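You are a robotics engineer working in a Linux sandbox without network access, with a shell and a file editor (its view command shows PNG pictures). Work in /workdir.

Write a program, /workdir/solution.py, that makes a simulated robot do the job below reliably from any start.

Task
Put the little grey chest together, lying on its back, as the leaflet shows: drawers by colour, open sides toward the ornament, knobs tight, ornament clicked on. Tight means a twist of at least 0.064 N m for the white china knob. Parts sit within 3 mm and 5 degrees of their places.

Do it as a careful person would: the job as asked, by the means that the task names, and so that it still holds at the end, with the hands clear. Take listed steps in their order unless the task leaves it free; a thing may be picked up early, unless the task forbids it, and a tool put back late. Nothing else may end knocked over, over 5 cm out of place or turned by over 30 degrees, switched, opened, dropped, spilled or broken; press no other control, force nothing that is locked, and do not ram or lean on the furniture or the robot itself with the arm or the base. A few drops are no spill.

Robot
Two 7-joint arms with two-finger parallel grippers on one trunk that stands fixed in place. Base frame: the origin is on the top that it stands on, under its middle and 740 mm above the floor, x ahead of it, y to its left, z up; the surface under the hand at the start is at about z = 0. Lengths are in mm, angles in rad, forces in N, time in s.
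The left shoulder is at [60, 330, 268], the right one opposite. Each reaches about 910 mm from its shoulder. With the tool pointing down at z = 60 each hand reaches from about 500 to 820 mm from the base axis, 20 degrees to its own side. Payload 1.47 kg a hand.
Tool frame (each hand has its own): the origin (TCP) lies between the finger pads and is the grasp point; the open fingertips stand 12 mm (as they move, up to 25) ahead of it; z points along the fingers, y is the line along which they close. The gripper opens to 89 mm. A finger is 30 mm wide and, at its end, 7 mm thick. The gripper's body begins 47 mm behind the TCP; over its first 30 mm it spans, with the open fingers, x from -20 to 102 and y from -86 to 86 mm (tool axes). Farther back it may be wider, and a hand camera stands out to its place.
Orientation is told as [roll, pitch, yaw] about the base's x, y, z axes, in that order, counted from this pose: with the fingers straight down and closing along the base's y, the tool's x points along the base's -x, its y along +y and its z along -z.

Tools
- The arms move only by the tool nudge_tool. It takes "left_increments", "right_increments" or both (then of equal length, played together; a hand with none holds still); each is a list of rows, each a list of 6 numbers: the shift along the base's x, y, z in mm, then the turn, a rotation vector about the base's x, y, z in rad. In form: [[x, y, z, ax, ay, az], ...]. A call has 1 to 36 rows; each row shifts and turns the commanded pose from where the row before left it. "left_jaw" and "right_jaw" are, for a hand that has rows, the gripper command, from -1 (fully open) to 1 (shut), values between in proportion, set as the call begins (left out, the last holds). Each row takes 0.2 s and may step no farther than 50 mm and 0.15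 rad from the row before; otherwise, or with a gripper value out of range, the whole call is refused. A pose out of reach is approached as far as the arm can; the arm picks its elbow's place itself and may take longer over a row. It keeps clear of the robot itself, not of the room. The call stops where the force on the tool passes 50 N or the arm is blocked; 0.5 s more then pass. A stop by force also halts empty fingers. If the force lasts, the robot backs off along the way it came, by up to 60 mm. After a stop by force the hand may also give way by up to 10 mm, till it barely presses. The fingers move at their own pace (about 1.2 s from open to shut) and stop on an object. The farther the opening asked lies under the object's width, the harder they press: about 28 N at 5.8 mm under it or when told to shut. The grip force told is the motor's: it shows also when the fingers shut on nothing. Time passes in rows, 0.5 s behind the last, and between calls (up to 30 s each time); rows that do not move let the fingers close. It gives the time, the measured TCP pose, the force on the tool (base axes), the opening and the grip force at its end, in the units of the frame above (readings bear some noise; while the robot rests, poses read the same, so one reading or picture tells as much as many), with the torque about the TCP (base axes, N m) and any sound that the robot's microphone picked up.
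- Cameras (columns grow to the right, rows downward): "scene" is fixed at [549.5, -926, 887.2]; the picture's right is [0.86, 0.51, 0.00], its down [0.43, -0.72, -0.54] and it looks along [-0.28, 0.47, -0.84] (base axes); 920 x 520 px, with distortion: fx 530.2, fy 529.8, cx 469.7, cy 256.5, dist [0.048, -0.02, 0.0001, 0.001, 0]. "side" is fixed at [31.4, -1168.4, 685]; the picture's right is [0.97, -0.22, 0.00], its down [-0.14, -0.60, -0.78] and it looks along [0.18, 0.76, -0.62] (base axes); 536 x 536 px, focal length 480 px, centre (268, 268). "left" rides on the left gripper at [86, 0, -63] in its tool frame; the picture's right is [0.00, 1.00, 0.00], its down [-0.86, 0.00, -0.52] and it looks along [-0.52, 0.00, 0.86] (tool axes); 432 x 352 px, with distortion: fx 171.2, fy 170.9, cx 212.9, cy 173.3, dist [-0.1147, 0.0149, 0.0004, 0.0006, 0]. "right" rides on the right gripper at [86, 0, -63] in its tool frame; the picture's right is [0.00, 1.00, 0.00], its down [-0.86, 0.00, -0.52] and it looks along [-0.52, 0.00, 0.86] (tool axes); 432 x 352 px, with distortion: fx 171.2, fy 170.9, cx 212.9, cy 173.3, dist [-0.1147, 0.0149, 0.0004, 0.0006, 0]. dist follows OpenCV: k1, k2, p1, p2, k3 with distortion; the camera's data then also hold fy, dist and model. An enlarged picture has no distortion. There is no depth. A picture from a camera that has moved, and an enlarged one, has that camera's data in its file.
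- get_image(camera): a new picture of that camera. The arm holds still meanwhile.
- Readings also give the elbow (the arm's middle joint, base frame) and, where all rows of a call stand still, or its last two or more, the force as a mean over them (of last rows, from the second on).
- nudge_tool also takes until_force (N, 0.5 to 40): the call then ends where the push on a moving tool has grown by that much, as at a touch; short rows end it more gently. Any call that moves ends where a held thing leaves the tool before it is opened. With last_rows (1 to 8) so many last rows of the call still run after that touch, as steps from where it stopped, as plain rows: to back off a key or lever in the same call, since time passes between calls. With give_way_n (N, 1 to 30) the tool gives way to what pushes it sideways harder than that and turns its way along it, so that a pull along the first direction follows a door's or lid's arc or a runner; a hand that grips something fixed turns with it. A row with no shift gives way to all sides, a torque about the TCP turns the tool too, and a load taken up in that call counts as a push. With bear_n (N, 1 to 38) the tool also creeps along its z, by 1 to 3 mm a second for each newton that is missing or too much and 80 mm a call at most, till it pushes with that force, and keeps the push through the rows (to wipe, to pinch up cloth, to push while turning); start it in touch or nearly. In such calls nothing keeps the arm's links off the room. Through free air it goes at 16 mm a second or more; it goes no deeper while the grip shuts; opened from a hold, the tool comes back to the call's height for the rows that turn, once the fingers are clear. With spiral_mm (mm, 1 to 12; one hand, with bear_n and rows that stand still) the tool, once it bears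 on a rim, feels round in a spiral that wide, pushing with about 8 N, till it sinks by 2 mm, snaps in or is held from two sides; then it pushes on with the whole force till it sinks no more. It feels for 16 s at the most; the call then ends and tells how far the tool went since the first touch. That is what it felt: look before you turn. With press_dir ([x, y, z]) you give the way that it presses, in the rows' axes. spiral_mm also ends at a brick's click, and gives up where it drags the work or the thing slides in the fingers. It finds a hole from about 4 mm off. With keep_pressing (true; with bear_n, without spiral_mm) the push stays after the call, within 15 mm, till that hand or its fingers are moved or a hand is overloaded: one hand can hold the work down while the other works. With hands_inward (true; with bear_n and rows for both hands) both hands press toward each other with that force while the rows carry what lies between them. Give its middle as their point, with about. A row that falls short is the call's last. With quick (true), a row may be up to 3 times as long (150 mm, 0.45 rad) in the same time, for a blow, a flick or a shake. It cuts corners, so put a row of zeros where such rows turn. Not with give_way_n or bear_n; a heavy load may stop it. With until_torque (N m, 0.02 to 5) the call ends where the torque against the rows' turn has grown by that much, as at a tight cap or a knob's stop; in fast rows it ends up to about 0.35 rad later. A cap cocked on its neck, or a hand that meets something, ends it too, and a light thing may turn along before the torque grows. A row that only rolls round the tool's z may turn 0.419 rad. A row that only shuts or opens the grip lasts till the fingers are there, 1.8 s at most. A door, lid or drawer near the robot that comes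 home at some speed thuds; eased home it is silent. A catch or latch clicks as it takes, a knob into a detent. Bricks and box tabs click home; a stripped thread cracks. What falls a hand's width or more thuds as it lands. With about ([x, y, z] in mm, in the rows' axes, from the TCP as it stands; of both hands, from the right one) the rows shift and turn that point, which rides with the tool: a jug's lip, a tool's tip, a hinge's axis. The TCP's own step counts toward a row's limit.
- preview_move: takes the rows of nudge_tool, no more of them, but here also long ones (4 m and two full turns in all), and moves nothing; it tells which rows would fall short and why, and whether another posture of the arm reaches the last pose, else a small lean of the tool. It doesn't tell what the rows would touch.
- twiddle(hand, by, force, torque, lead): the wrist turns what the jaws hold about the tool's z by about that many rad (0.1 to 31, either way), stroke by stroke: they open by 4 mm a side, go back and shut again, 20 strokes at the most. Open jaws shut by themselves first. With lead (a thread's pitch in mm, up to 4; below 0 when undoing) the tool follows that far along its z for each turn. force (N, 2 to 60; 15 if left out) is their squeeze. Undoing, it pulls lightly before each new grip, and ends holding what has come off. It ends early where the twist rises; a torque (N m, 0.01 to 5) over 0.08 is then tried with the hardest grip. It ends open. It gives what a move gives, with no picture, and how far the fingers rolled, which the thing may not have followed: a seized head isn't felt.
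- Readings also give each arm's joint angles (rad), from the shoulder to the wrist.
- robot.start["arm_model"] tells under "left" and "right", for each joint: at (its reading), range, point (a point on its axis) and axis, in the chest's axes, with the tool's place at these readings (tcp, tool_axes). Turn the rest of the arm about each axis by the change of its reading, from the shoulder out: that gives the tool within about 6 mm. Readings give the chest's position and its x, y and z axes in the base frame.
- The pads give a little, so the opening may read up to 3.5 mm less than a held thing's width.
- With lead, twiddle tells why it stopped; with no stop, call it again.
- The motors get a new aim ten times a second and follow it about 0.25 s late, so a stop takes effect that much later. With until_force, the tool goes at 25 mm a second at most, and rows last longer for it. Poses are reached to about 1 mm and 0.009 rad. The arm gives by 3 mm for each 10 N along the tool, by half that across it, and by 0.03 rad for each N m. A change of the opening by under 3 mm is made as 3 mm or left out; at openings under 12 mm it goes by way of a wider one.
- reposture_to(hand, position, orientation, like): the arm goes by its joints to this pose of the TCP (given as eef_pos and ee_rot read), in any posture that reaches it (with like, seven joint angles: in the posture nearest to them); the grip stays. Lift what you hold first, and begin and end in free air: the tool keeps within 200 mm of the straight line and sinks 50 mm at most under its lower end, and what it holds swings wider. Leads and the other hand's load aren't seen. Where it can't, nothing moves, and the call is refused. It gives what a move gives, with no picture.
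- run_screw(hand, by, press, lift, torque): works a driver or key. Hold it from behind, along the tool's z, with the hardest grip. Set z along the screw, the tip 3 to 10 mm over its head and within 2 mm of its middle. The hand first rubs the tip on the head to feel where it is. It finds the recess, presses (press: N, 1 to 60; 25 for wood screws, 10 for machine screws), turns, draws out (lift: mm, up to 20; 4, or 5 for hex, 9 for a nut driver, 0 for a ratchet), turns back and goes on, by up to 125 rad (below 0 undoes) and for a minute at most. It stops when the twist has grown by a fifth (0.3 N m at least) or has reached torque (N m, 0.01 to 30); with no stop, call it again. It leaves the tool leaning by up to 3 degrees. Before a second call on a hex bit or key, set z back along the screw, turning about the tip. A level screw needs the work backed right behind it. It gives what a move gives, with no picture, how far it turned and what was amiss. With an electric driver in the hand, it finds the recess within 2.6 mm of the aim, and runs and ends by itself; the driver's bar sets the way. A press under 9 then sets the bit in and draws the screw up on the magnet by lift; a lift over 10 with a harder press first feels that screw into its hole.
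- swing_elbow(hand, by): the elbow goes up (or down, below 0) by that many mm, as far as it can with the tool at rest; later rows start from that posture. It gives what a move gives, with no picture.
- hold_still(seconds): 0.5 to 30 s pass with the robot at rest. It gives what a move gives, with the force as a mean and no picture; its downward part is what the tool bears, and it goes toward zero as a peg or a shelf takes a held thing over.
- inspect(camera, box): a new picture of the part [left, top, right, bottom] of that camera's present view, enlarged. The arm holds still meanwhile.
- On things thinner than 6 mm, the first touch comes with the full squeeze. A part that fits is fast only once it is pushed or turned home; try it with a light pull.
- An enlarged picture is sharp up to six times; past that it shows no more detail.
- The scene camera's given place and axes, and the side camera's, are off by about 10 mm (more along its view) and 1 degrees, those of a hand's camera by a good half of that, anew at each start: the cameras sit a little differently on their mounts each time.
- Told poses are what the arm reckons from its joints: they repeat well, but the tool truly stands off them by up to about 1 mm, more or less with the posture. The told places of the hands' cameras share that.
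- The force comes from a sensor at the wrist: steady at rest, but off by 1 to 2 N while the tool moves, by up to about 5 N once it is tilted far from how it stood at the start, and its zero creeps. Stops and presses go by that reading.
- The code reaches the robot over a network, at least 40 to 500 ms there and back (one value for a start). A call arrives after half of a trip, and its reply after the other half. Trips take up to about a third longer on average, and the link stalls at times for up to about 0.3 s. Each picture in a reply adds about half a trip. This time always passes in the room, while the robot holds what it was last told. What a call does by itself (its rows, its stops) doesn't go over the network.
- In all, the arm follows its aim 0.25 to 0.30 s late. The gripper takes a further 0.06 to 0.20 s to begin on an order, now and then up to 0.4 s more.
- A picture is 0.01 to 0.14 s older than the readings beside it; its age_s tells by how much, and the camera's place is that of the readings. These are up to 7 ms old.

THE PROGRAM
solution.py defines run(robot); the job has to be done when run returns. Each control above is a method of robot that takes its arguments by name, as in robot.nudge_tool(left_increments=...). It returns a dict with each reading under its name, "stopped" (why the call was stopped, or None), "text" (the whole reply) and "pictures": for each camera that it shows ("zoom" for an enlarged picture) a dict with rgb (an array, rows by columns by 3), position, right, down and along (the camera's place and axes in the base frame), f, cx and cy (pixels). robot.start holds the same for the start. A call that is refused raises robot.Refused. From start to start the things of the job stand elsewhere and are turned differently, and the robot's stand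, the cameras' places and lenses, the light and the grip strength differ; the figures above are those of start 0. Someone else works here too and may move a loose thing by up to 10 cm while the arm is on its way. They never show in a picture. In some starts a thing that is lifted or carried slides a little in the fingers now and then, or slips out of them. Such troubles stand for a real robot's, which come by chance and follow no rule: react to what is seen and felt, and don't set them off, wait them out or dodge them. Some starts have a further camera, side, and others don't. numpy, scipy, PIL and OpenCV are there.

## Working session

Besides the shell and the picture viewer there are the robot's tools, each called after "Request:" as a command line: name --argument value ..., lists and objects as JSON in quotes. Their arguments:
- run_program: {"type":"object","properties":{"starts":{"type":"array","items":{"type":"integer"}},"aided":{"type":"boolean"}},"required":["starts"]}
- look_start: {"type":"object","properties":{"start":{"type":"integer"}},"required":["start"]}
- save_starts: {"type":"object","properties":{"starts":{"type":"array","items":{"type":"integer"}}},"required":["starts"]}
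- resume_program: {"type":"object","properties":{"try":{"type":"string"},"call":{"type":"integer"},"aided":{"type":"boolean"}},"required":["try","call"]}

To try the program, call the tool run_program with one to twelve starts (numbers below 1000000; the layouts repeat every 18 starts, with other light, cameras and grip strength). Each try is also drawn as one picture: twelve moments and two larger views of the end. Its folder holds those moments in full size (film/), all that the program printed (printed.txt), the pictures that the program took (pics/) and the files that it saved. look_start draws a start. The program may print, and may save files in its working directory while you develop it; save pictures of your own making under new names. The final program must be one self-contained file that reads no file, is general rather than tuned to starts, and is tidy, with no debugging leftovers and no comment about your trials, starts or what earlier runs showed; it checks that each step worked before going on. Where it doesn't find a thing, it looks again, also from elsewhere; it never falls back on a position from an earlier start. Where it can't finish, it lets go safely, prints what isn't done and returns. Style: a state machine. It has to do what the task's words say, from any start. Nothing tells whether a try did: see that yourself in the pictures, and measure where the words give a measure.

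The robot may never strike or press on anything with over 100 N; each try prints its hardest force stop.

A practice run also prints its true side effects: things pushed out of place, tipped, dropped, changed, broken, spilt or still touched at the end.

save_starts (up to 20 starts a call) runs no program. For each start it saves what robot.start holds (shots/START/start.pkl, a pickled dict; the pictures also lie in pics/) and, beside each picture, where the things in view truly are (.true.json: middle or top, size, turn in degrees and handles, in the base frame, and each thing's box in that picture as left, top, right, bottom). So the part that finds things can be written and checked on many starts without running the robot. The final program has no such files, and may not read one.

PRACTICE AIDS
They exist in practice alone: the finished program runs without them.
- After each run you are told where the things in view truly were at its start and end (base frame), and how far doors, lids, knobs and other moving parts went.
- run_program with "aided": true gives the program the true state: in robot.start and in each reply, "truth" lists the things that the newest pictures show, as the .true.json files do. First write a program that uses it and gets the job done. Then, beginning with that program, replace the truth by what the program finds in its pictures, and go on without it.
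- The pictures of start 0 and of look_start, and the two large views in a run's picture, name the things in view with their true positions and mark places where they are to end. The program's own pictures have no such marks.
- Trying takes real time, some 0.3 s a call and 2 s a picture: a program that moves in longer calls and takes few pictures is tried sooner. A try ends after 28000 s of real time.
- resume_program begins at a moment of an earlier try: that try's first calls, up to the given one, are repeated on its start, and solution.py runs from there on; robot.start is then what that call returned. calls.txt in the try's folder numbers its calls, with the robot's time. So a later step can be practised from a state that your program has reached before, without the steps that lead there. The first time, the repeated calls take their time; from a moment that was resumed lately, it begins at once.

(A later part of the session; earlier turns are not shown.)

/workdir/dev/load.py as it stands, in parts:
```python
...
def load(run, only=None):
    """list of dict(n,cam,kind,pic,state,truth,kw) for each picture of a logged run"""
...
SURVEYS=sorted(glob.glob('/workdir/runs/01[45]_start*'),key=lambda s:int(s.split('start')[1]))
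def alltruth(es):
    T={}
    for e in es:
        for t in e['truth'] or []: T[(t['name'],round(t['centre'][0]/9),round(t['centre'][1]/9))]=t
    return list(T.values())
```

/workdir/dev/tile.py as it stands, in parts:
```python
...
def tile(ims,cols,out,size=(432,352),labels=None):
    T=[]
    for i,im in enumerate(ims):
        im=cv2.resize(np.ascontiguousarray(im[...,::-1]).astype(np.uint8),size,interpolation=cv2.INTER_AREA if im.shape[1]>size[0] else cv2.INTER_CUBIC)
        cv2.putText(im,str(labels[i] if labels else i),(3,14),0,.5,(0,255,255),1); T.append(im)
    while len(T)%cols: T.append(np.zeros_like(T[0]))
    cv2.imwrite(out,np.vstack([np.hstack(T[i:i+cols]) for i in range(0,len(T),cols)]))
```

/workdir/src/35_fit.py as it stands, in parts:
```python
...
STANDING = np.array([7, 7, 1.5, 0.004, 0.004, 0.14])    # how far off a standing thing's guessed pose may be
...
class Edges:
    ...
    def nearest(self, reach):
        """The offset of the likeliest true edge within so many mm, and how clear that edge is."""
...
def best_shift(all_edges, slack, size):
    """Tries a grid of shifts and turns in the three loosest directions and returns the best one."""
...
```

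```bash
cd /workdir; cat src/30_view.py src/32_find.py src/35_fit.py
```

```text
# ---------------------------------------------------------------- pictures

class View:
    """One picture of a hand camera; `mount` corrects the camera's told pose."""

    def __init__(self, picture, mount, robot_balls):
        axes = Rotation.from_matrix(np.array([picture["right"], picture["down"], picture["along"]]).T)
        self.told, self.mount = frame(picture["position"], axes.as_matrix()), mount
        self.focal = np.array([picture["f"], picture.get("fy", picture["f"])], float)
        self.centre = np.array([picture["cx"], picture["cy"]], float)
        self.lens = np.array(picture["dist"] if picture.get("dist") is not None else np.zeros(5), float)
        self.image = cv2.GaussianBlur(np.asarray(picture["rgb"], np.float32), (0, 0), 0.7)
        self.size = np.array(self.image.shape[1::-1])
        self.gradients = [cv2.Scharr(self.image, cv2.CV_32F, dx, 1 - dx, scale=1 / 32) for dx in (1, 0)]
        self.grain = max(1.0, 1.3 * float(np.median(np.linalg.norm(self.gradients[0], axis=2))))
        self.range = self.range_to(robot_balls)

    @property
    def pose(self):
        return self.told @ self.mount

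    def pixels(self, points, pose=None):
        """Where points fall in the picture; those behind the camera fall far outside."""
        local = put(inverse(self.pose if pose is None else pose), points)
        ideal = local[..., :2] / np.maximum(local[..., 2:], 1e-3)
        squared = np.minimum((ideal ** 2).sum(axis=-1, keepdims=True), 5)
        k1, k2, p1, p2, _ = self.lens
        a, b = np.clip(ideal[..., :1], -3, 3), np.clip(ideal[..., 1:], -3, 3)
        skew = np.concatenate([2 * p1 * a * b + p2 * (squared + 2 * a * a),
                               p1 * (squared + 2 * b * b) + 2 * p2 * a * b], axis=-1)
        bent = ideal * (1 + k1 * squared + k2 * squared ** 2) + skew
        return np.clip(bent * self.focal + self.centre, -9e3, 9e3)

    def rays(self, pixels):
        matrix = np.array([[self.focal[0], 0, self.centre[0]], [0, self.focal[1], self.centre[1]], [0, 0, 1]])
        ideal = cv2.undistortPoints(np.asarray(pixels, float).reshape(-1, 1, 2), matrix, self.lens)[:, 0]
        return unit(np.c_[ideal, np.ones(len(ideal))]) @ self.pose[:3, :3].T

    def range_to(self, balls):
        """For every fourth pixel, how far the view is free of the robot."""
        grid = np.stack(np.meshgrid(np.arange(0, self.size[0], 4), np.arange(0, self.size[1], 4)), axis=-1)
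        rays, to_balls = self.rays(grid + 1.5), balls[:, :3] - self.pose[:3, 3]
        ahead = rays @ to_balls.T
        hit = (ahead > balls[:, 3]) & ((to_balls ** 2).sum(axis=1) - ahead ** 2 < (balls[:, 3] + 1) ** 2)
        return np.where(hit, ahead - balls[:, 3] / 2, 1e4).min(axis=1).reshape(grid.shape[:2])

    def sees(self, points, border=2):
        pixels = self.pixels(points)
        inside = ((pixels >= border) & (pixels <= self.size - 1 - border)).all(axis=-1)
        column, row = np.moveaxis(np.clip(pixels, 0, self.size - 1).astype(int) // 4, -1, 0)
        return inside & (np.linalg.norm(points - self.pose[:3, 3], axis=-1) < self.range[row, column])

    def sample(self, pixels, image=None, method=cv2.INTER_LINEAR):
        return cv2.remap(self.image if image is None else image, np.asarray(pixels, np.float32), None, method,
                         borderMode=cv2.BORDER_REPLICATE)


# ---------------------------------------------------------------- finding things from above

TABLE = np.array([[-80.0, -1000.0], [640.0, 860.0]])


def ramp(values, low, high):
    return np.clip((values - low) / (high - low), 0, 1)


def table_tone(view):
    """The logarithm of the table's colour in a view."""
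    pixels = np.stack(np.meshgrid(np.arange(4, view.size[0], 8), np.arange(4, view.size[1], 8)), axis=-1)
    rays, eye = view.rays(pixels), view.pose[:3, 3]
    places = eye + rays * (eye[2] / np.maximum(-rays[:, 2:], 0.05))
    on_table = view.sees(places) & (places[:, 0] > TABLE[0, 0]) & (places[:, 0] < 480) & (rays[:, 2] < -0.5)
    tones = np.log(view.sample(pixels).reshape(-1, 3)[on_table if on_table.sum() > 50 else slice(None)] + 3)
    apart = tones[:, None] - tones[::5]
    alike = (np.ptp(apart, axis=2) < 0.06) & (abs(apart[..., 1]) < 0.2)
    plain = np.exp(-np.ptp(tones[::5], axis=1) / 0.4) * np.exp(2 * tones[::5, 1])
    return np.median(tones[alike[:, np.argmax(alike.sum(axis=0) * plain)]], axis=0)


def likeness(tones, colour):
    """How much each pixel, given against the table's colour, looks like the named colour."""
    red, blue, light = tones[..., 0] - tones[..., 1], tones[..., 2] - tones[..., 1], tones.mean(axis=-1)
    if colour == "table":
        return ramp(-np.hypot(red, blue + 0.02), -0.14, -0.08) * ramp(light, -0.75, -0.55) * ramp(-light, -0.3, -0.2)
    if colour == "grey":
        return np.exp(-((red + 0.03) ** 2 + (blue - 0.12) ** 2) / 0.025) * ramp(-light, 0.15, 0.35)
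    if colour == "white":
        around = cv2.medianBlur(np.clip(light * 100 + 128, 0, 255).astype(np.uint8), 31) / 100 - 1.28
        return ramp(light - np.maximum(around, -0.5), 0.03, 0.22) * ramp(-np.hypot(red - 0.03, blue), -0.2, -0.1)
    wanted = complex(*COLOURS[colour])
    ratio = (red + 1j * blue) / wanted
    return np.exp(-(np.angle(ratio) / 0.3) ** 2) * ramp(abs(ratio), 0.4, 0.7)


def edge_field(image, faint):
    """Each pixel's edge as a vector of twice its angle, of length 1 where the edge is clear."""
    gx, gy = (cv2.Scharr(image, cv2.CV_32F, dx, 1 - dx, scale=1 / 32).reshape(*image.shape[:2], -1) for dx in (1, 0))
    total = (gx * gx + gy * gy).sum(axis=2) + faint ** 2
    return np.array([(gx * gx - gy * gy).sum(axis=2) / total, 2 * (gx * gy).sum(axis=2) / total])


class Plan:
    """The views laid over each other on a level plane, where whatever lies in that plane is sharp."""

    def __init__(self, views, height, region=TABLE, cell=2.0):
        self.cell, self.origin = cell, region[0]
        xs, ys = (np.arange(low, high, cell) for low, high in region.T)
        self.places = np.stack(np.meshgrid(xs, ys, [height]), axis=-1)[:, :, 0]
        self.layers = []
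        for view in views:
            to_eye = view.pose[:3, 3] - self.places
            away = np.linalg.norm(to_eye, axis=2)
            weight = view.sees(self.places) * (np.maximum(to_eye[..., 2], 0) / away) ** 2 * (300 / away) ** 2
            if weight.max() > 0.01:
                tones = np.log(view.sample(view.pixels(self.places)) + 3) - table_tone(view)
                self.layers.append((tones.astype(np.float32), weight.astype(np.float32)))
        self.weight = sum(weight for _, weight in self.layers) + np.full(self.places.shape[:2], 0.005, np.float32)
        self.edges = self.mean(lambda tones: edge_field(tones, 0.012 * cell)) + np.zeros((2, 1, 1), np.float32)

    def mean(self, measure):
        return sum(measure(tones) * weight for tones, weight in self.layers) / self.weight

    def stencil(self, shape, pose):
        """The shape's top, seen from above in this pose."""
        pieces = [put(pose, list(itertools.product(*box.T))) for box in shape.boxes]
        pieces = pieces if len(shape.lines) else [put(pose, body) for body in shape.rounds]
        half = int((max(np.linalg.norm(piece[:, :2], axis=1).max() for piece in pieces) + 14) / self.cell)
        fine = np.zeros((8 * half + 4, 8 * half + 4), np.uint8)
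        for piece in pieces:
            if piece[:, 2].max() > self.places[0, 0, 2] - pose[2, 3] * 0 - 9:
                corners = np.rint((piece[:, :2] / self.cell + half) * 4 + 1.5).astype(np.int32)
                cv2.fillConvexPoly(fine, cv2.convexHull(corners), 255)
        return cv2.resize(fine, None, fx=0.25, fy=0.25, interpolation=cv2.INTER_AREA).astype(np.float32) / 255

    def match(self, shape, rest, colour, yaws, count):
        """The best places for a shape that lies as in `rest`, as (score, pose), the best first."""
        coloured = np.float32(self.mean(lambda tones: likeness(tones, colour)))
        best, best_yaw = np.full(coloured.shape, -1.0), np.zeros(coloured.shape)
        for yaw in yaws:
            top = self.stencil(shape, flat(0, 0, 0, yaw) @ rest)
            away = ndimage.distance_transform_edt(~ndimage.binary_fill_holes(ndimage.binary_closing(top > 0.3)))
            ring = np.float32((away * self.cell > 3) & (away * self.cell < 13))
            lines = edge_field(cv2.GaussianBlur(top, (0, 0), 0.8), 0.15)
            score = cv2.filter2D(coloured, -1, top / top.sum() - 0.7 * ring / ring.sum())
            outline_score = sum(cv2.filter2D(np.float32(seen), -1, wanted / np.hypot(*lines).sum())
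                                for seen, wanted in zip(self.edges, lines))
            score = np.sqrt(np.maximum(score, 0) * np.maximum(outline_score, 0))
            best_yaw[score > best], best = yaw, np.maximum(score, best)
        peaks = np.argwhere((best == ndimage.maximum_filter(best, int(30 / self.cell))) & (best > 0.1))
        peaks = sorted(map(tuple, peaks), key=lambda at: -best[at])[:count]
        return [(best[at], flat(*self.places[at][:2], 0, best_yaw[at]) @ rest) for at in peaks]


# ---------------------------------------------------------------- fitting a shape to its edges

STANDING = np.array([7, 7, 1.5, 0.004, 0.004, 0.14])    # how far off a standing thing's guessed pose may be
MOUNT_SLACK = np.array([5, 5, 5, 0.015, 0.015, 0.015])
POSE_SLACK = np.array([0.3, 0.3, 0.3, 0.001, 0.001, 0.001])


def hidden(points, eye, shape):
    """Which points, given in a shape's frame, the shape hides from the eye."""
    if not len(shape.lines):
        steps = points[:, None] + np.arange(2.0, 30)[:, None] * unit(eye - points)[:, None]
        head = shape.rounds[0][::72]
        reach = np.interp(steps[..., 2], head[:, 2], head[:, 0] - 0.3, left=-1, right=-1)
        return (np.hypot(steps[..., 0], steps[..., 1]) < reach).any(axis=1)
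    ray = np.where(abs(eye - points) < 1e-9, 1e-9, eye - points)
    covered = np.zeros(len(points), bool)
    for low, high in shape.boxes:
        one, other = (low + 0.2 - points) / ray, (high - 0.2 - points) / ray
        enters, leaves = np.minimum(one, other).max(axis=1), np.maximum(one, other).min(axis=1)
        covered |= (leaves > np.maximum(enters, 0)) & (enters < 1)
    return covered


def spread_along(path, pixels, least):
    """Points along a path, five pixels apart in the picture."""
    run = np.r_[0, np.cumsum(np.linalg.norm(np.diff(pixels, axis=0), axis=1))]
    count = int(np.clip(run[-1] / 5, least, 250))
    marks = (np.arange(count) + 0.5) * run[-1] / max(count, 1)
    return np.stack([np.interp(marks, run, values) for values in path.T], axis=1)


def outline(view, camera, shape, pose, others):
    """Points on a shape's visible edges, in its frame, and the edges' directions there."""
    eye = put(inverse(pose), camera[:3, 3])
    points, tangents = [], []
    paths = np.linspace(shape.lines[:, 0], shape.lines[:, 1], 9, axis=1)
    for path, pixels in zip(paths, view.pixels(put(pose, paths), camera)):
        points.append(spread_along(path, pixels, 0))
        tangents.append(np.tile(unit(path[-1] - path[0]), (len(points[-1]), 1)))
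    for body in shape.rounds:
        pixels = view.pixels(put(pose, body), camera).astype(np.float32)
        loop = cv2.convexHull(pixels, returnPoints=False).ravel()
        loop = np.r_[loop, loop[0]]
        points.append(spread_along(body[loop], pixels[loop], 10))
        tangents.append(unit(np.roll(points[-1], -1, axis=0) - np.roll(points[-1], 1, axis=0)))
    points, tangents = np.vstack(points), np.vstack(tangents)
    places = put(pose, points)
    seen = view.sees(places, 5) & ~hidden(points, eye, shape)
    for other, other_pose in others:
        back = inverse(other_pose)
        seen &= ~hidden(put(back, places), put(back, camera[:3, 3]), other)
    return points[seen], tangents[seen]


class Edges:
    """A shape's edges as one view should show them, and how they move with each small change."""

    def __init__(self, view, camera, shape, pose, others, hinge):
        self.view = view
        points, tangents = outline(view, camera, shape, pose, others)
        places = put(pose, points)
        self.pixels = view.pixels(places, camera)
        slopes = np.stack([view.pixels(places + 0.01 * axis, camera) - self.pixels for axis in np.eye(3)], axis=2) * 100
        self.along = unit(np.einsum("nij,nj->ni", slopes, tangents @ pose[:3, :3].T))
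        self.across = self.along[:, ::-1] * [-1, 1]
        pull = np.einsum("ni,nij->nj", self.across, slopes)
        self.scale = np.linalg.norm(pull, axis=1)
        self.by_pose, self.by_camera = (
            sign * np.hstack([pull @ at[:3, :3], np.cross(put(inverse(at), places), pull @ at[:3, :3])])
            for sign, at in ((1, hinge), (-1, camera)))

    def strength(self, offsets):
        """The picture's contrast across each edge, at these offsets in pixels from it."""
        line = self.pixels[:, None] + self.across[:, None] * offsets[..., None]
        change = 0
        for aside in (-1.5, 0, 1.5):
            at = line + aside * self.along[:, None]
            for axis, gradient in enumerate(self.view.gradients):
                change = change + self.view.sample(at, gradient, cv2.INTER_CUBIC) * self.across[:, axis, None, None]
        return np.linalg.norm(change, axis=2) / (3 * self.view.grain)

    def nearest(self, reach):
        """The offset of the likeliest true edge within so many mm, and how clear that edge is."""
        span = np.maximum(reach * self.scale, 2.0)[:, None]
        steps = np.linspace(-1, 1, 25)
        contrast = self.strength(span * steps)
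        peaks = (contrast[:, 1:-1] > contrast[:, :-2]) & (contrast[:, 1:-1] >= contrast[:, 2:])
        merit = np.sqrt(contrast[:, 1:-1]) * peaks * np.exp(-1.5 * steps[1:-1] ** 2)
        best, each = merit.argmax(axis=1) + 1, np.arange(len(contrast))
        before, at, after = (contrast[each, best + k] for k in (-1, 0, 1))
        fraction = np.clip(0.5 * (before - after) / np.minimum(before - 2 * at + after, -1e-9), -1, 1)
        return span[:, 0] * (steps[best] + fraction / 12), np.clip(at / 2 - 0.5, 0, 1) * (merit.max(axis=1) > 0)


def twist(change):
    return frame(change[:3], turn(change[3:]))


def best_shift(all_edges, slack, size):
    """Tries a grid of shifts and turns in the three loosest directions and returns the best one."""
    extent = slack * [1, 1, 1, size, size, size]
    loose = [i for i in np.argsort(-extent)[:3] if extent[i] > 2]
    grid = np.zeros((15 ** len(loose), 6))
    grid[:, loose] = np.array(list(itertools.product(np.linspace(-1.4, 1.4, 15), repeat=len(loose)))) * slack[loose]
    reach, merit = 2.5 * extent.max(), np.zeros(len(grid))
    for edges in all_edges:
        contrast = edges.strength(edges.scale[:, None] * np.linspace(-reach, reach, 121))
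        peaks = (contrast >= ndimage.maximum_filter1d(contrast, 3, axis=1)) * np.clip(contrast / 4 - 0.25, 0, 1)
        peaks = np.minimum(ndimage.gaussian_filter1d(peaks, 3.5, axis=1) * 8.8, 1)
        some = np.arange(len(peaks))[::len(peaks) // 400 + 1]
        moved = grid @ (edges.by_pose[some] / edges.scale[some, None]).T
        merit += peaks[some, np.clip(np.rint(moved / reach * 60 + 60), 0, 120).astype(int)].sum(axis=1)
    return grid[np.argmax(merit * (1 - 0.01 * ((grid / slack) ** 2).sum(axis=1)))]


@dataclass
class Fit:
    pose: np.ndarray
    support: float = 0.0       # the share of the visible edges that the pictures bear out
    count: int = 0             # how many edge points were visible
    worst: float = 0.0         # the support in the worst view
    mount: np.ndarray = None

    @property
    def evidence(self):
        return (self.support - 0.45) * self.count


def fit(views, shape, guess, slack=STANDING, others=(), hinge=None, calibrate=False):
    """Moves a shape from a guess till its edges lie on those in the views.

    `slack` tells how far it may shift along and turn about the axes of `hinge`.
    With `calibrate`, the mount of the views' camera is fitted too.
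    """
    hinge = frame(put(guess, shape.middle)) if hinge is None else hinge
    held = inverse(hinge) @ guess
    spread = np.concatenate([slack] + ([MOUNT_SLACK] + [POSE_SLACK] * len(views) if calibrate else []))
    state, size = np.zeros(len(spread)), norm((shape.high - shape.low)[:2]) / 2

    def edges_now():
        moved, found = hinge @ twist(state[:6]), []
        for i, view in enumerate(views):
            camera = view.pose @ twist(state[6:12] + state[12 + 6 * i:18 + 6 * i]) if calibrate else view.pose
            edges = Edges(view, camera, shape, moved @ held, others, moved)
            edges.index = i
            found += [edges] if len(edges.pixels) >= 6 else []
        return found

    state[:6] = best_shift(edges_now(), slack, size) if not calibrate else 0
    result = Fit(guess)
    for reach in (8, 6, 4, 3, 2, 1.5, 1, 1) if calibrate else (2.5, 1.5, 1, 0.8):
        slopes, offsets, clear, noise = [], [], [], []
        for edges in edges_now():
            slope = np.zeros((len(edges.pixels), len(state)))
            slope[:, :6] = edges.by_pose
            if calibrate:
                slope[:, 6:12] = slope[:, 12 + 6 * edges.index:18 + 6 * edges.index] = edges.by_camera
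            slopes.append(slope)
            for found, value in zip((offsets, clear), edges.nearest(reach)):
                found.append(value)
            noise.append(np.hypot(0.35, 0.12 * edges.scale))
        if not slopes:
            return Fit(guess)
        borne = [np.mean(np.minimum(2 * c, 1) * (abs(o) < 2.5 * n)) for o, c, n in zip(offsets, clear, noise)]
        counts = [len(o) for o in offsets]
        slope, offset, clear, noise = np.vstack(slopes), *map(np.concatenate, (offsets, clear, noise))
        step = np.zeros(len(state))
        for _ in range(6):
            weight = 0.2 * clear / noise ** 2 / (1 + ((offset - slope @ step) / (noise * (1 + reach))) ** 2) ** 2
            normal = slope.T @ (slope * weight[:, None]) + np.diag(spread ** -2.0)
            step = np.linalg.solve(normal, slope.T @ (weight * offset) - state / spread ** 2)
        state += step
        result = Fit(hinge @ twist(state[:6]) @ held, np.average(borne, weights=counts), sum(counts), min(borne))
    result.mount = views[0].mount @ twist(state[6:12]) if calibrate else None
    return result
```

```bash
cd /workdir; cat dev/build.py dev/wrap.py dev/load.py dev/util.py dev/tile.py dev/t3.py dev/t4.py dev/p2.py
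```

```text
import sys,glob
parts=sorted(glob.glob('/workdir/src/*.py'))
mode=sys.argv[1] if len(sys.argv)>1 else 'dev'
txt=''.join(open(p).read() for p in parts)
open('/workdir/dev/lib.py','w').write(txt)
for extra in sys.argv[2:]: txt+='\n'+open(extra).read()
if mode=='dev': txt+=open('/workdir/dev/wrap.py').read()
compile(txt,'solution.py','exec')
if mode!='lib': open('/workdir/solution.py','w').write(txt)
print(len(txt.splitlines()),'lines')


# ---- dev only: call log ----
import json as _json, time as _time, traceback as _tb
class _Logged:
    def __init__(s, robot):
        s._r = robot; s.start = robot.start; s.Refused = robot.Refused; s._f = open('log.jsonl', 'w'); s._n = 0
        s._t0 = _time.time(); s.truth = robot.start.get('truth'); s._put('start', {}, robot.start, 0)
    def _put(s, name, kw, r, dt):
        d = {k: v for k, v in r.items() if k not in ('pictures',)}
        d['pictures'] = {c: {k: v for k, v in p.items() if k != 'rgb'} for c, p in (r.get('pictures') or {}).items()}
        if r.get('truth'): s.truth = r['truth']
        s._f.write(_json.dumps(dict(n=s._n, name=name, kw=kw, reply=d, dt=round(dt, 2), t=round(_time.time() - s._t0, 1)), default=lambda o: o.tolist() if hasattr(o, 'tolist') else str(o)) + '\n'); s._f.flush()
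    def __getattr__(s, name):
        def call(**kw):
            t = _time.time(); s._n += 1
            try: r = getattr(s._r, name)(**kw)
            except s.Refused as e:
                s._put(name, kw, {'refused': str(e)}, _time.time() - t); raise
            s._put(name, kw, r, _time.time() - t); return r
        return call
_run = run
def run(robot):
    global LOG
    LOG = _Logged(robot)
    try: _run(LOG)
    except Exception: print(_tb.format_exc())
    print('real time', round(_time.time() - LOG._t0), 'calls', LOG._n)
import sys,json,glob,re,os; sys.path.insert(0,'/workdir/dev')
import numpy as np, cv2
from scipy.spatial.transform import Rotation
def load(run, only=None):
    """list of dict(n,cam,kind,pic,state,truth,kw) for each picture of a logged run"""
    files=sorted([f for f in glob.glob(run+'/pics/*.png') if not os.path.basename(f).startswith('000_')],key=lambda f:int(os.path.basename(f).split('_')[0]))
    out=[];state=None;i=0
    for l in open(run+'/log.jsonl'):
        d=json.loads(l);r=d['reply']
        if d['name']=='start': start=r; state=r; continue
        if 'left_eef_pos' in r: state=r
        for c,p in (r.get('pictures') or {}).items():
            if i>=len(files): break
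            f=files[i];i+=1
            e=dict(n=d['n'],cam=d['kw']['camera'],kind=c,state=state,truth=r.get('truth'),kw=d['kw'],file=f,start=start,pic=dict(p))
            if only is None or only(e): e['pic']['rgb']=cv2.imread(f)[...,::-1].copy(); out.append(e)
    return out
def toolpose(state,h):
    T=np.eye(4);T[:3,:3]=Rotation.from_euler('xyz',state[h+'_ee_rot']).as_matrix()*[-1,1,-1];T[:3,3]=state[h+'_eef_pos'];return T
SURVEYS=sorted(glob.glob('/workdir/runs/01[45]_start*'),key=lambda s:int(s.split('start')[1]))
def alltruth(es):
    T={}
    for e in es:
        for t in e['truth'] or []: T[(t['name'],round(t['centre'][0]/9),round(t['centre'][1]/9))]=t
    return list(T.values())
from load import *
import lib
from lib import *
from tile import tile
import pickle,time
class _R:
    def __init__(s,st): s.start=st
def arms_at(start,state):
    A=[Arm(_R(start),n) for n in('left','right')]
    for a in A: a.reply=state
    return A
def balls_at(start,state):
    out=[]
    for a in arms_at(start,state):
        h,l=a.balls(a.joints,a.width); h=hand_balls(a.width); h[:,:3]=put(a.pose,h[:,:3]); out+=[h[2:],l,a.column]
    return np.vstack(out)
def mkview(e,mount=np.eye(4),start=None):
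    return View(e['pic'],mount,balls_at(start or e['start'],e['state']))
def draw(v,items,k=2,others=(),crop=None):
    im=cv2.resize(np.clip(v.image,0,255).astype(np.uint8),None,fx=k,fy=k,interpolation=cv2.INTER_CUBIC)
    allu=[]
    for shape,pose in items:
        E=Edges(v,v.pose,shape,pose,[o for o in others if o[1] is not pose],pose)
        if not len(E.pixels): continue
        o,c=E.nearest(.8); ok=(c>.25)&(abs(o)<2.5*np.hypot(.35,.12*E.scale)); allu.append(E.pixels)
        for u,g in zip(E.pixels,ok): cv2.circle(im,tuple(int(x) for x in ((u+.5)*k-.5)*16),20,(0,255,0) if g else (255,0,0),-1,cv2.LINE_AA,4)
    if crop and allu:
        u=np.vstack(allu)*k; c=(u.min(0)+u.max(0))/2; h=max((u.max(0)-u.min(0)).max()/2+15,60)
        im=cv2.getRectSubPix(im,(int(h*2.45),int(h*2)),tuple(c))
    return im
def pstr(T): return f'{T[:3,3].round(2)} rot {Rotation.from_matrix(T[:3,:3]).as_euler("xyz").round(4)}'
def mstr(M): return f'{M[:3,3].round(2)} {(turn_of(M[:3,:3])*1e3).round(1)}'
import cv2,numpy as np
def tile(ims,cols,out,size=(432,352),labels=None):
    T=[]
    for i,im in enumerate(ims):
        im=cv2.resize(np.ascontiguousarray(im[...,::-1]).astype(np.uint8),size,interpolation=cv2.INTER_AREA if im.shape[1]>size[0] else cv2.INTER_CUBIC)
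        cv2.putText(im,str(labels[i] if labels else i),(3,14),0,.5,(0,255,255),1); T.append(im)
    while len(T)%cols: T.append(np.zeros_like(T[0]))
    cv2.imwrite(out,np.vstack([np.hstack(T[i:i+cols]) for i in range(0,len(T),cols)]))
from util import *
from scipy.optimize import minimize
st=pickle.load(open('../shots/6/start.pkl','rb'))
L=pickle.load(open('../runs/006_start6/log.pkl','rb'))
M=np.load('m6.npy')
def refine(V,poses,make,x0,names,others=lambda i:(),it=6):
    x=np.array(x0,float)
    for k in range(it):
        # residuals by nearest edges, slopes by finite differences through nearest model pixel
        A=[];b=[];w=[]
        for i,(v,p) in enumerate(zip(V,poses)):
            sh,dp=make(x); E=Edges(v,v.pose,sh,p@dp,others(i),p)
            if len(E.pixels)<3: continue
            o,c=E.nearest(1.5 if k<3 else .7); J=[]
            for j in range(len(x)):
                y=x.copy();y[j]+=.2; s2,d2=make(y); E2=Edges(v,v.pose,s2,p@d2,others(i),p)
                D=E2.pixels[None]-E.pixels[:,None]; m=(np.linalg.norm(D,axis=2)+20*(1-abs(E.along@E2.along.T))).argmin(1)
                d=D[np.arange(len(m)),m]; nn=E.across+E2.across[m]*np.sign((E.across*E2.across[m]).sum(1))[:,None]
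                J.append(np.where(np.linalg.norm(d,axis=1)<5,(d*unit(nn)).sum(1)/.2,0))
            n=np.hypot(.35,.12*E.scale); A.append(np.array(J).T);b.append(o);w.append(c/n**2/(1+(o/n/2)**2)**2)
        A=np.vstack(A);b=np.concatenate(b);w=np.concatenate(w)
        N=A.T@(A*w[:,None])+np.eye(len(x))*3; x+=np.linalg.solve(N,A.T@(w*b))
    print(' '.join(f'{n}={v:.2f}({s:.2f})' for n,v,s in zip(names.split(),x,np.sqrt(np.diag(np.linalg.inv(N))))))
    return x
if __name__=='__main__':
    V=[mkview(e,M,st) for e in L if e['tag']=='chest']
    g=flat(320.8,-399,0,3.0524); poses=[fit([v],CHEST,g,np.array([.7,.7,.5,.002,.002,.003])).pose for v in V]
    def ch(x):
        ix,iy,ox,oy,z,gw=x[:6]
        return Shape(CHEST.boxes+[[0,0,0],[0,0,z-71]],mirrored(mirrored(chain((0, iy, z), (32-gw, iy, z), (32-gw, iy, FLOOR))+ chain((32+gw, iy, FLOOR), (32+gw, iy, z), (ix, iy, z), (ix, gw, z), (ix, gw, FLOOR)), 1)+ chain((0, -oy, z), (ox, -oy, z), (ox, 86, z))+ chain((ox, -oy, z), (ox, -oy, 0), (ox, 86, 0))),[]),np.eye(4)
    refine(V,poses,ch,[93,53,104,66,71,3.5],'ix iy ox oy z gw')
    def peg(x): return Shape(CHEST.boxes,[((0,0,0),(0,0,1))],[lathe([(RIM,x[2]),(x[3],x[2]),(x[4],x[5])],s*x[0],x[1]) for s in(-1,1)]),np.eye(4)
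    x=refine(V,poses,peg,[32,70,2.5,77,78,1.5],'px py r z1 z2 r2')
    ims=[draw(V[i],[(peg(x)[0],poses[i])],3,crop=1) for i in (3,5,17,19)]
    V=[mkview(e,M,st) for e in L if e['tag']=='knob']; g=flat(276,-570,0,0)
    f=fit(V,KNOB,g,np.array([3,3,.3,.001,.001,.001])); print(f.support,pstr(f.pose))
    def kn(x): return Shape(KNOB.boxes,[],[lathe([(x[2],8),(x[3],x[4]),(x[5],x[4]),(x[6],10),(25,4)]),lathe([(0,x[7]),(x[8],x[7])])]),frame((x[0],x[1],0))
    x=refine(V,[f.pose]*len(V),kn,[0,0,12,15,12,21,24,9.5,4],'x y z0 z1 r z2 z3 rf zf')
    ims+=[draw(V[i],[(kn(x)[0],f.pose@kn(x)[1])],2,crop=1) for i in (1,3,5)]
    V=[mkview(e,M,st) for e in L if e['tag']=='drawer']; g=flat(432,-235,0,np.radians(-92))
    f=fit(V,DRAWER,g,STANDING*[1,1,.3,1,1,1]); print(f.support,pstr(f.pose))
    def dr(x):
        hx,hy,z,zp,yb,xi,zb,r,zs=x
        return Shape([((-hx,-hy,zp),(hx,hy,z)),((-hx,-hy,0),(hx,yb,zp))],mirrored(chain((0, -hy, z), (hx, -hy, z), (hx, hy, z), (0, hy, z))+ chain((hx, hy, z), (hx, hy, zp), (0, hy, zp))+ chain((hx, -hy, z), (hx, -hy, 0), (hx, yb, 0), (0, yb, 0))+ chain((hx, yb, 0), (hx, yb, zp)) + chain((0, -hy, 0), (hx, -hy, 0))+ chain((0, yb, zb), (xi, yb, zb), (xi, yb, zp))),[lathe([(z,r),(zs-1,r),(zs,2)])]),np.eye(4)
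    x=refine(V,[fit([v],DRAWER,f.pose,np.array([.5,.5,.3,.001,.001,.002])).pose for v in V],dr,[28.25,24.25,70,62,21.25,24.25,4,3,79],'hx hy z zp yb xi zb r zs')
    ims+=[draw(V[i],[(dr(x)[0],f.pose)],2,crop=1) for i in (1,3,5)]
    ims+=[np.clip(e['pic']['rgb'],0,255) for e in L if e['tag']=='orn'][::2]
    for e in L:
        if e['tag']=='orn': print(e['state']['right_eef_pos'],e['state']['right_ee_rot'])
    tile(ims,4,'../v/a.png')
from util import *
import sys
def tp(t,dy=0): return flat(*t['centre'][:2],0,np.radians(t['yaw']))@frame((0,dy,0))
def err(p,T,sym=2*np.pi): d=inverse(T)@p; return '%.1f,%.1f,%.1f,%.1fd'%(*d[:3,3],np.degrees((yaw_of(d)+sym/2)%sym-sym/2))
if __name__=='__main__':
  out={}
  for run in SURVEYS[int(sys.argv[1])::2]:
    es=[e for e in load(run) if e['cam']!='scene']; TT=alltruth(es); V=[mkview(e) for e in es]
    t=time.time()
    P=Plan(V,71,cell=4); c=P.match(CHEST,np.eye(4),'grey',np.arange(0,6.28,.08),3)
    T=tp([x for x in TT if 'chest' in x['name']][0],-7)
    s=run[-2:]+' '+' '.join('%.2f(%s)'%(a,err(p,T)) for a,p in c[:2])+' t%.1f'%(time.time()-t)
    M={}
    for h in('left','right'):
        W=[v for v,e in zip(V,es) if e['cam']==h and v.sees(put(T,CHEST.corners)).sum()>=5]
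        if not W: continue
        f=fit(W,CHEST,c[0][1],STANDING*[1,1,.5,1,1,1],calibrate=True); M[h]=f.mount
        s+=f'\n    {h} {len(W)} sup {f.support:.2f} w {f.worst:.2f} {err(f.pose,T)} {mstr(f.mount)}'
    print(s,flush=True); pickle.dump(M,open(run+'/mounts.pkl','wb'))
def run(robot):
    arms=[Arm(robot,n) for n in ('left','right')]
    def go(a,T):
        for roll in a.ROLLS:
            q=a.solve(T,roll)
            if q is not None: break
        try:
            r=a.reposture(q,T)
            if r['stopped']: print(r['stopped'])
        except robot.Refused as e: print(a.name,T[:3,3],q.round(2),e)
    def park(a): go(a,pointing_down(a.base+heading(1.7*a.side)*300+Z*330,1.7*a.side))
    for a in arms:
        p=a.pose[:3,3]; a.move(frame([min(p[0],400),p[1],340],a.pose[:3,:3]),40); park(a)
    robot.get_image(camera='scene')
    for a in arms:
        s=a.side
        for x,y,side in [(240,580,math.pi),(380,700,0),(380,380,0),(380,90,0),(250,130,math.pi)]:
            go(a,pointing_down((x,y*s,330),side)); robot.get_image(camera=a.name)
        go(a,pointing_down((350,400*s,330),0)); park(a)
```

View /workdir/start0/pics/000_scene.png

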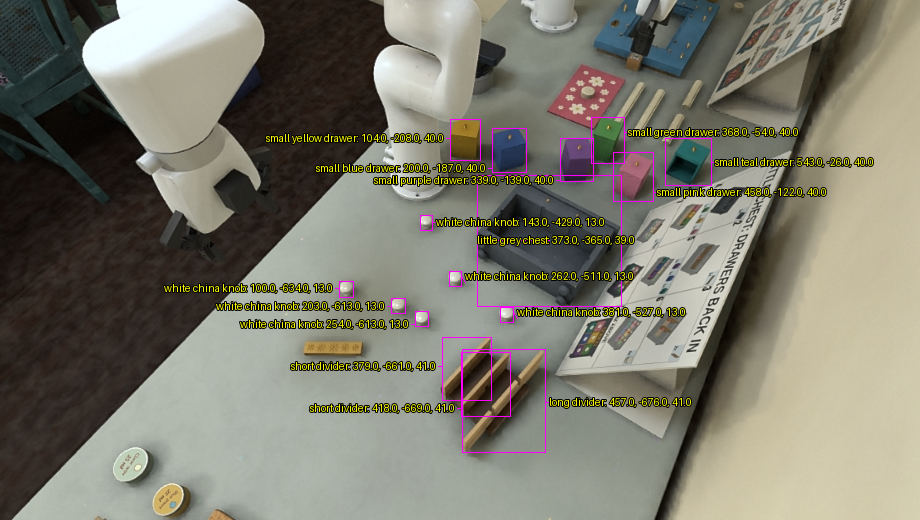

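```bash
cd /workdir; python - <<'E'
import re
p='src/35_fit.py'; s=open(p).read()
s=s.replace("""    for reach in (8, 6, 4, 3, 2, 1.5, 1, 1) if calibrate else (2.5, 1.5, 1, 0.8):
        slopes, offsets, clear, noise = [], [], [], []""","""    for reach in (12, 12, 4, 3, 2, 1.5, 1, 1) if calibrate else (2.5, 1.5, 1, 0.8):
        slopes, offsets, clear, noise = [], [], [], []""")
s=s.replace("""            for found, value in zip((offsets, clear), edges.nearest(reach)):
                found.append(value)
""","""            if reach > 10:
                offsets.append(edges.by_pose @ best_shift([edges], STANDING * [1.3, 1.3, 1, 1, 1, 0.4], size))
                clear.append(np.ones(len(slope)))
            else:
                for found, value in zip((offsets, clear), edges.nearest(reach)):
                    found.append(value)
""")
open(p,'w').write(s)
E
python dev/build.py lib; cd dev; (python t4.py 0 > /tmp/a0 & python t4.py 1 > /tmp/a1; wait); cat /tmp/a0 /tmp/a1
```

```text
643 lines
18 0.58(-0.5,-0.1,0.0,1.5d) 0.51(-2.5,27.9,0.0,178.2d) t2.0
    left 2 sup 0.68 w 0.68 -1.2,0.3,-0.2,-0.1d [-1.41  0.82 -7.45] [-0.3  5.4  5.1]
    right 5 sup 0.83 w 0.79 -1.6,-1.0,0.1,-0.2d [ 2.1  -3.71  6.12] [-2.6 -0.4  1. ]
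20 0.55(0.0,-9.0,0.0,0.0d) 0.30(-368.0,-281.0,0.0,0.0d) t2.0
    left 5 sup 0.81 w 0.77 0.6,0.2,-0.0,-0.1d [ 6.6 -0.1 -2.2] [-3.7 -3.2 12.9]
    right 2 sup 0.83 w 0.81 2.3,-0.8,-0.2,-0.3d [-3.01  4.3  -8.4 ] [-2.   3.6  1.4]
22 0.63(1.0,2.0,0.0,0.4d) 0.53(1.0,30.0,0.0,177.1d) t2.1
    left 2 sup 0.82 w 0.80 1.3,-2.1,-0.0,-0.5d [-0.96  0.84 -0.85] [-6.5 -4.9 -9.9]
    right 5 sup 0.85 w 0.80 -0.2,0.1,-0.1,-0.0d [ 2.13  3.6  -0.8 ] [ 6.7 -3.  -7.1]
24 0.55(-6.5,0.4,0.0,-0.8d) 0.50(-9.2,32.3,0.0,-177.5d) t1.9
    left 2 sup 0.71 w 0.66 2.6,-6.9,-0.0,-0.2d [-1.43 -0.03 -2.32] [ -5.4  12.1 -12.9]
    right 5 sup 0.86 w 0.83 1.0,-0.2,0.1,-0.1d [-2.1   3.22  7.42] [-7.4 -4.   2.9]
26 0.64(-1.5,0.1,0.0,-0.7d) 0.55(0.5,28.0,0.0,-179.4d) t2.0
    left 2 sup 0.73 w 0.72 1.5,1.7,-0.2,-0.4d [-1.13 -2.62 -8.5 ] [ 3.7 -0.9 -2.8]
    right 5 sup 0.80 w 0.71 -0.9,1.3,0.0,-0.3d [ 1.27 -2.54  1.89] [ 0.6 -2.9  2.1]
28 0.57(-0.1,1.0,0.0,-0.6d) 0.49(0.4,29.0,0.0,-179.3d) t2.1
    left 4 sup 0.87 w 0.85 -0.0,-0.8,0.1,-0.4d [3.99 1.79 8.78] [ 1.7  1.8 -2.7]
    right 4 sup 0.79 w 0.74 -0.2,-1.9,0.1,-0.4d [-7.73 -5.59  3.03] [-2.7  4.4 -6.4]
30 0.54(5.4,-4.8,0.0,-2.1d) 0.46(4.3,27.2,0.0,179.1d) t2.1
    left 4 sup 0.85 w 0.82 -0.2,0.1,0.1,-0.5d [-2.27 -7.71  1.61] [ 3.5 -6.7 -3.8]
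    right 3 sup 0.57 w 0.29 6.9,-0.0,0.1,-0.5d [-0.83  1.53  5.85] [0.6 7.3 6.6]
32 0.54(-6.0,7.8,0.0,-2.1d) 0.49(-7.0,35.8,0.0,179.1d) t2.1
    left 5 sup 0.84 w 0.77 -0.7,0.1,0.0,0.4d [3.23 3.09 4.47] [-11.6   7.5   1.1]
    right 2 sup 0.87 w 0.86 0.0,1.9,0.0,0.0d [3.93 0.26 2.37] [ 2.5 -0.6  3.6]
34 0.56(2.8,-1.6,0.0,-0.1d) 0.51(4.9,27.5,0.0,178.7d) t2.1
    left 2 sup 0.80 w 0.79 -0.9,1.1,0.1,-0.4d [ 3.83 -3.46  3.33] [ 4.2 11.  -6.7]
    right 5 sup 0.87 w 0.81 0.6,0.0,0.3,-0.1d [ 3.78 -2.8  11.9 ] [-13.3  -1.9  -6.5]
19 0.58(-0.8,-1.0,0.0,-1.0d) 0.50(-1.5,31.3,0.0,-179.7d) t2.0
    left 5 sup 0.81 w 0.76 -0.1,0.1,-0.1,-0.1d [-0.96 -1.51 -2.55] [-15.1   2.9  -8.7]
    right 2 sup 0.82 w 0.80 -2.7,-1.7,0.1,0.3d [-1.13  0.57  6.61] [ 1.4 -0.5  4.1]
21 0.61(-3.2,-2.9,0.0,-0.6d) 0.52(-2.7,25.0,0.0,-179.3d) t1.9
    left 5 sup 0.84 w 0.78 -0.5,-0.6,0.0,-0.2d [-0.2  -0.04  0.3 ] [ -3.3 -10.1  -3.2]
    right 3 sup 0.88 w 0.85 -1.7,-2.1,0.1,-0.2d [-1.36  0.98  7.86] [5.7 3.1 1.3]
23 0.57(-3.7,3.6,0.0,-1.4d) 0.50(-2.3,31.9,0.0,179.8d) t2.0
    left 3 sup 0.82 w 0.80 0.2,0.4,0.0,-0.2d [ 0.85 -0.63  0.82] [-14.6   9.2  -7.1]
    right 3 sup 0.86 w 0.84 1.4,0.7,-0.0,0.0d [2.34 3.26 0.58] [ 0.2 14.7  0.5]
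25 0.58(-4.8,1.9,0.0,-1.3d) 0.51(-5.8,30.1,0.0,179.9d) t2.0
    left 4 sup 0.87 w 0.82 0.1,-0.2,-0.1,0.4d [ 5.06 -1.26 -6.02] [-3.5  6.9  4.5]
    right 3 sup 0.88 w 0.83 -2.0,-1.0,0.1,0.5d [ 0.76 -3.2   6.81] [-3.1 -2.9  8.9]
27 0.55(-2.6,-1.1,0.0,-1.1d) 0.48(-4.3,30.8,0.0,-179.9d) t2.2
    left 3 sup 0.77 w 0.71 -0.2,0.3,-0.2,-0.5d [ -0.45  -3.7  -10.17] [ 7.4 -9.7 -0.8]
    right 4 sup 0.86 w 0.84 0.3,1.6,-0.0,-0.3d [-3.83  0.58  0.62] [ 6.6 -4.2 -6.5]
29 0.61(0.5,-6.0,0.0,0.8d) 0.54(-0.5,22.0,0.0,179.5d) t2.2
    left 4 sup 0.82 w 0.76 0.2,0.1,-0.2,0.1d [  0.3    1.03 -11.93] [ 0.1 12.3 -4. ]
    right 3 sup 0.84 w 0.81 -1.0,0.4,0.2,-0.2d [-0.84 -2.04  8.94] [ 1.  -3.8  5.2]
31 0.59(0.0,1.0,0.0,0.4d) 0.48(0.0,29.0,0.0,-178.3d) t2.1
    left 2 sup 0.82 w 0.79 0.1,2.4,0.0,0.5d [1.48 1.18 1.47] [ 0.1 -0.3 -0.3]
    right 5 sup 0.86 w 0.81 -1.0,0.7,-0.1,0.1d [2.29 2.81 0.13] [ 0.5  6.9 -5.8]
33 0.60(1.9,5.9,0.0,1.6d) 0.52(3.6,37.9,0.0,-179.7d) t2.1
    left 3 sup 0.79 w 0.74 -0.0,0.2,-0.3,0.4d [ -0.73   0.06 -17.3 ] [-1.3 -3.  -8.4]
    right 4 sup 0.79 w 0.74 0.6,1.1,0.0,0.3d [ 2.06 -1.53  2.08] [-3.7 11.5 -8.7]
35 0.58(1.3,-1.9,0.0,2.2d) 0.52(1.3,26.4,0.0,-179.1d) t2.0
    left 4 sup 0.85 w 0.78 0.4,0.2,-0.2,0.2d [  3.43   1.4  -10.03] [-5.5 -1.2  2.5]
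    right 4 sup 0.81 w 0.74 -0.4,1.5,-0.2,0.1d [ 4.01  2.41 -8.29] [7.1 4.9 3. ]
```

```bash
cd /workdir/dev; python - <<'E'
from util import *
es=load(SURVEYS[0]); 
tile([e['pic']['rgb'] for e in es if e['cam']!='scene'],4,'../v/a.png')
print(alltruth(es)[:3])
E
```

```text
[{'name': 'little grey chest', 'centre': [373.0, -365.0, 39.0], 'size': [222.0, 174.0, 78.0], 'yaw': -4.0, 'tilt': 0, 'foot_top_z': [0.0, 78.0]}, {'name': 'long divider', 'centre': [457.0, -677.0, 41.0], 'size': [191.0, 6.0, 66.0], 'yaw': -101.0, 'tilt': 0, 'foot_top_z': [8.0, 74.0]}, {'name': 'short divider', 'centre': [378.0, -661.0, 41.0], 'size': [111.0, 6.0, 66.0], 'yaw': -101.0, 'tilt': 0, 'foot_top_z': [8.0, 74.0]}]
```

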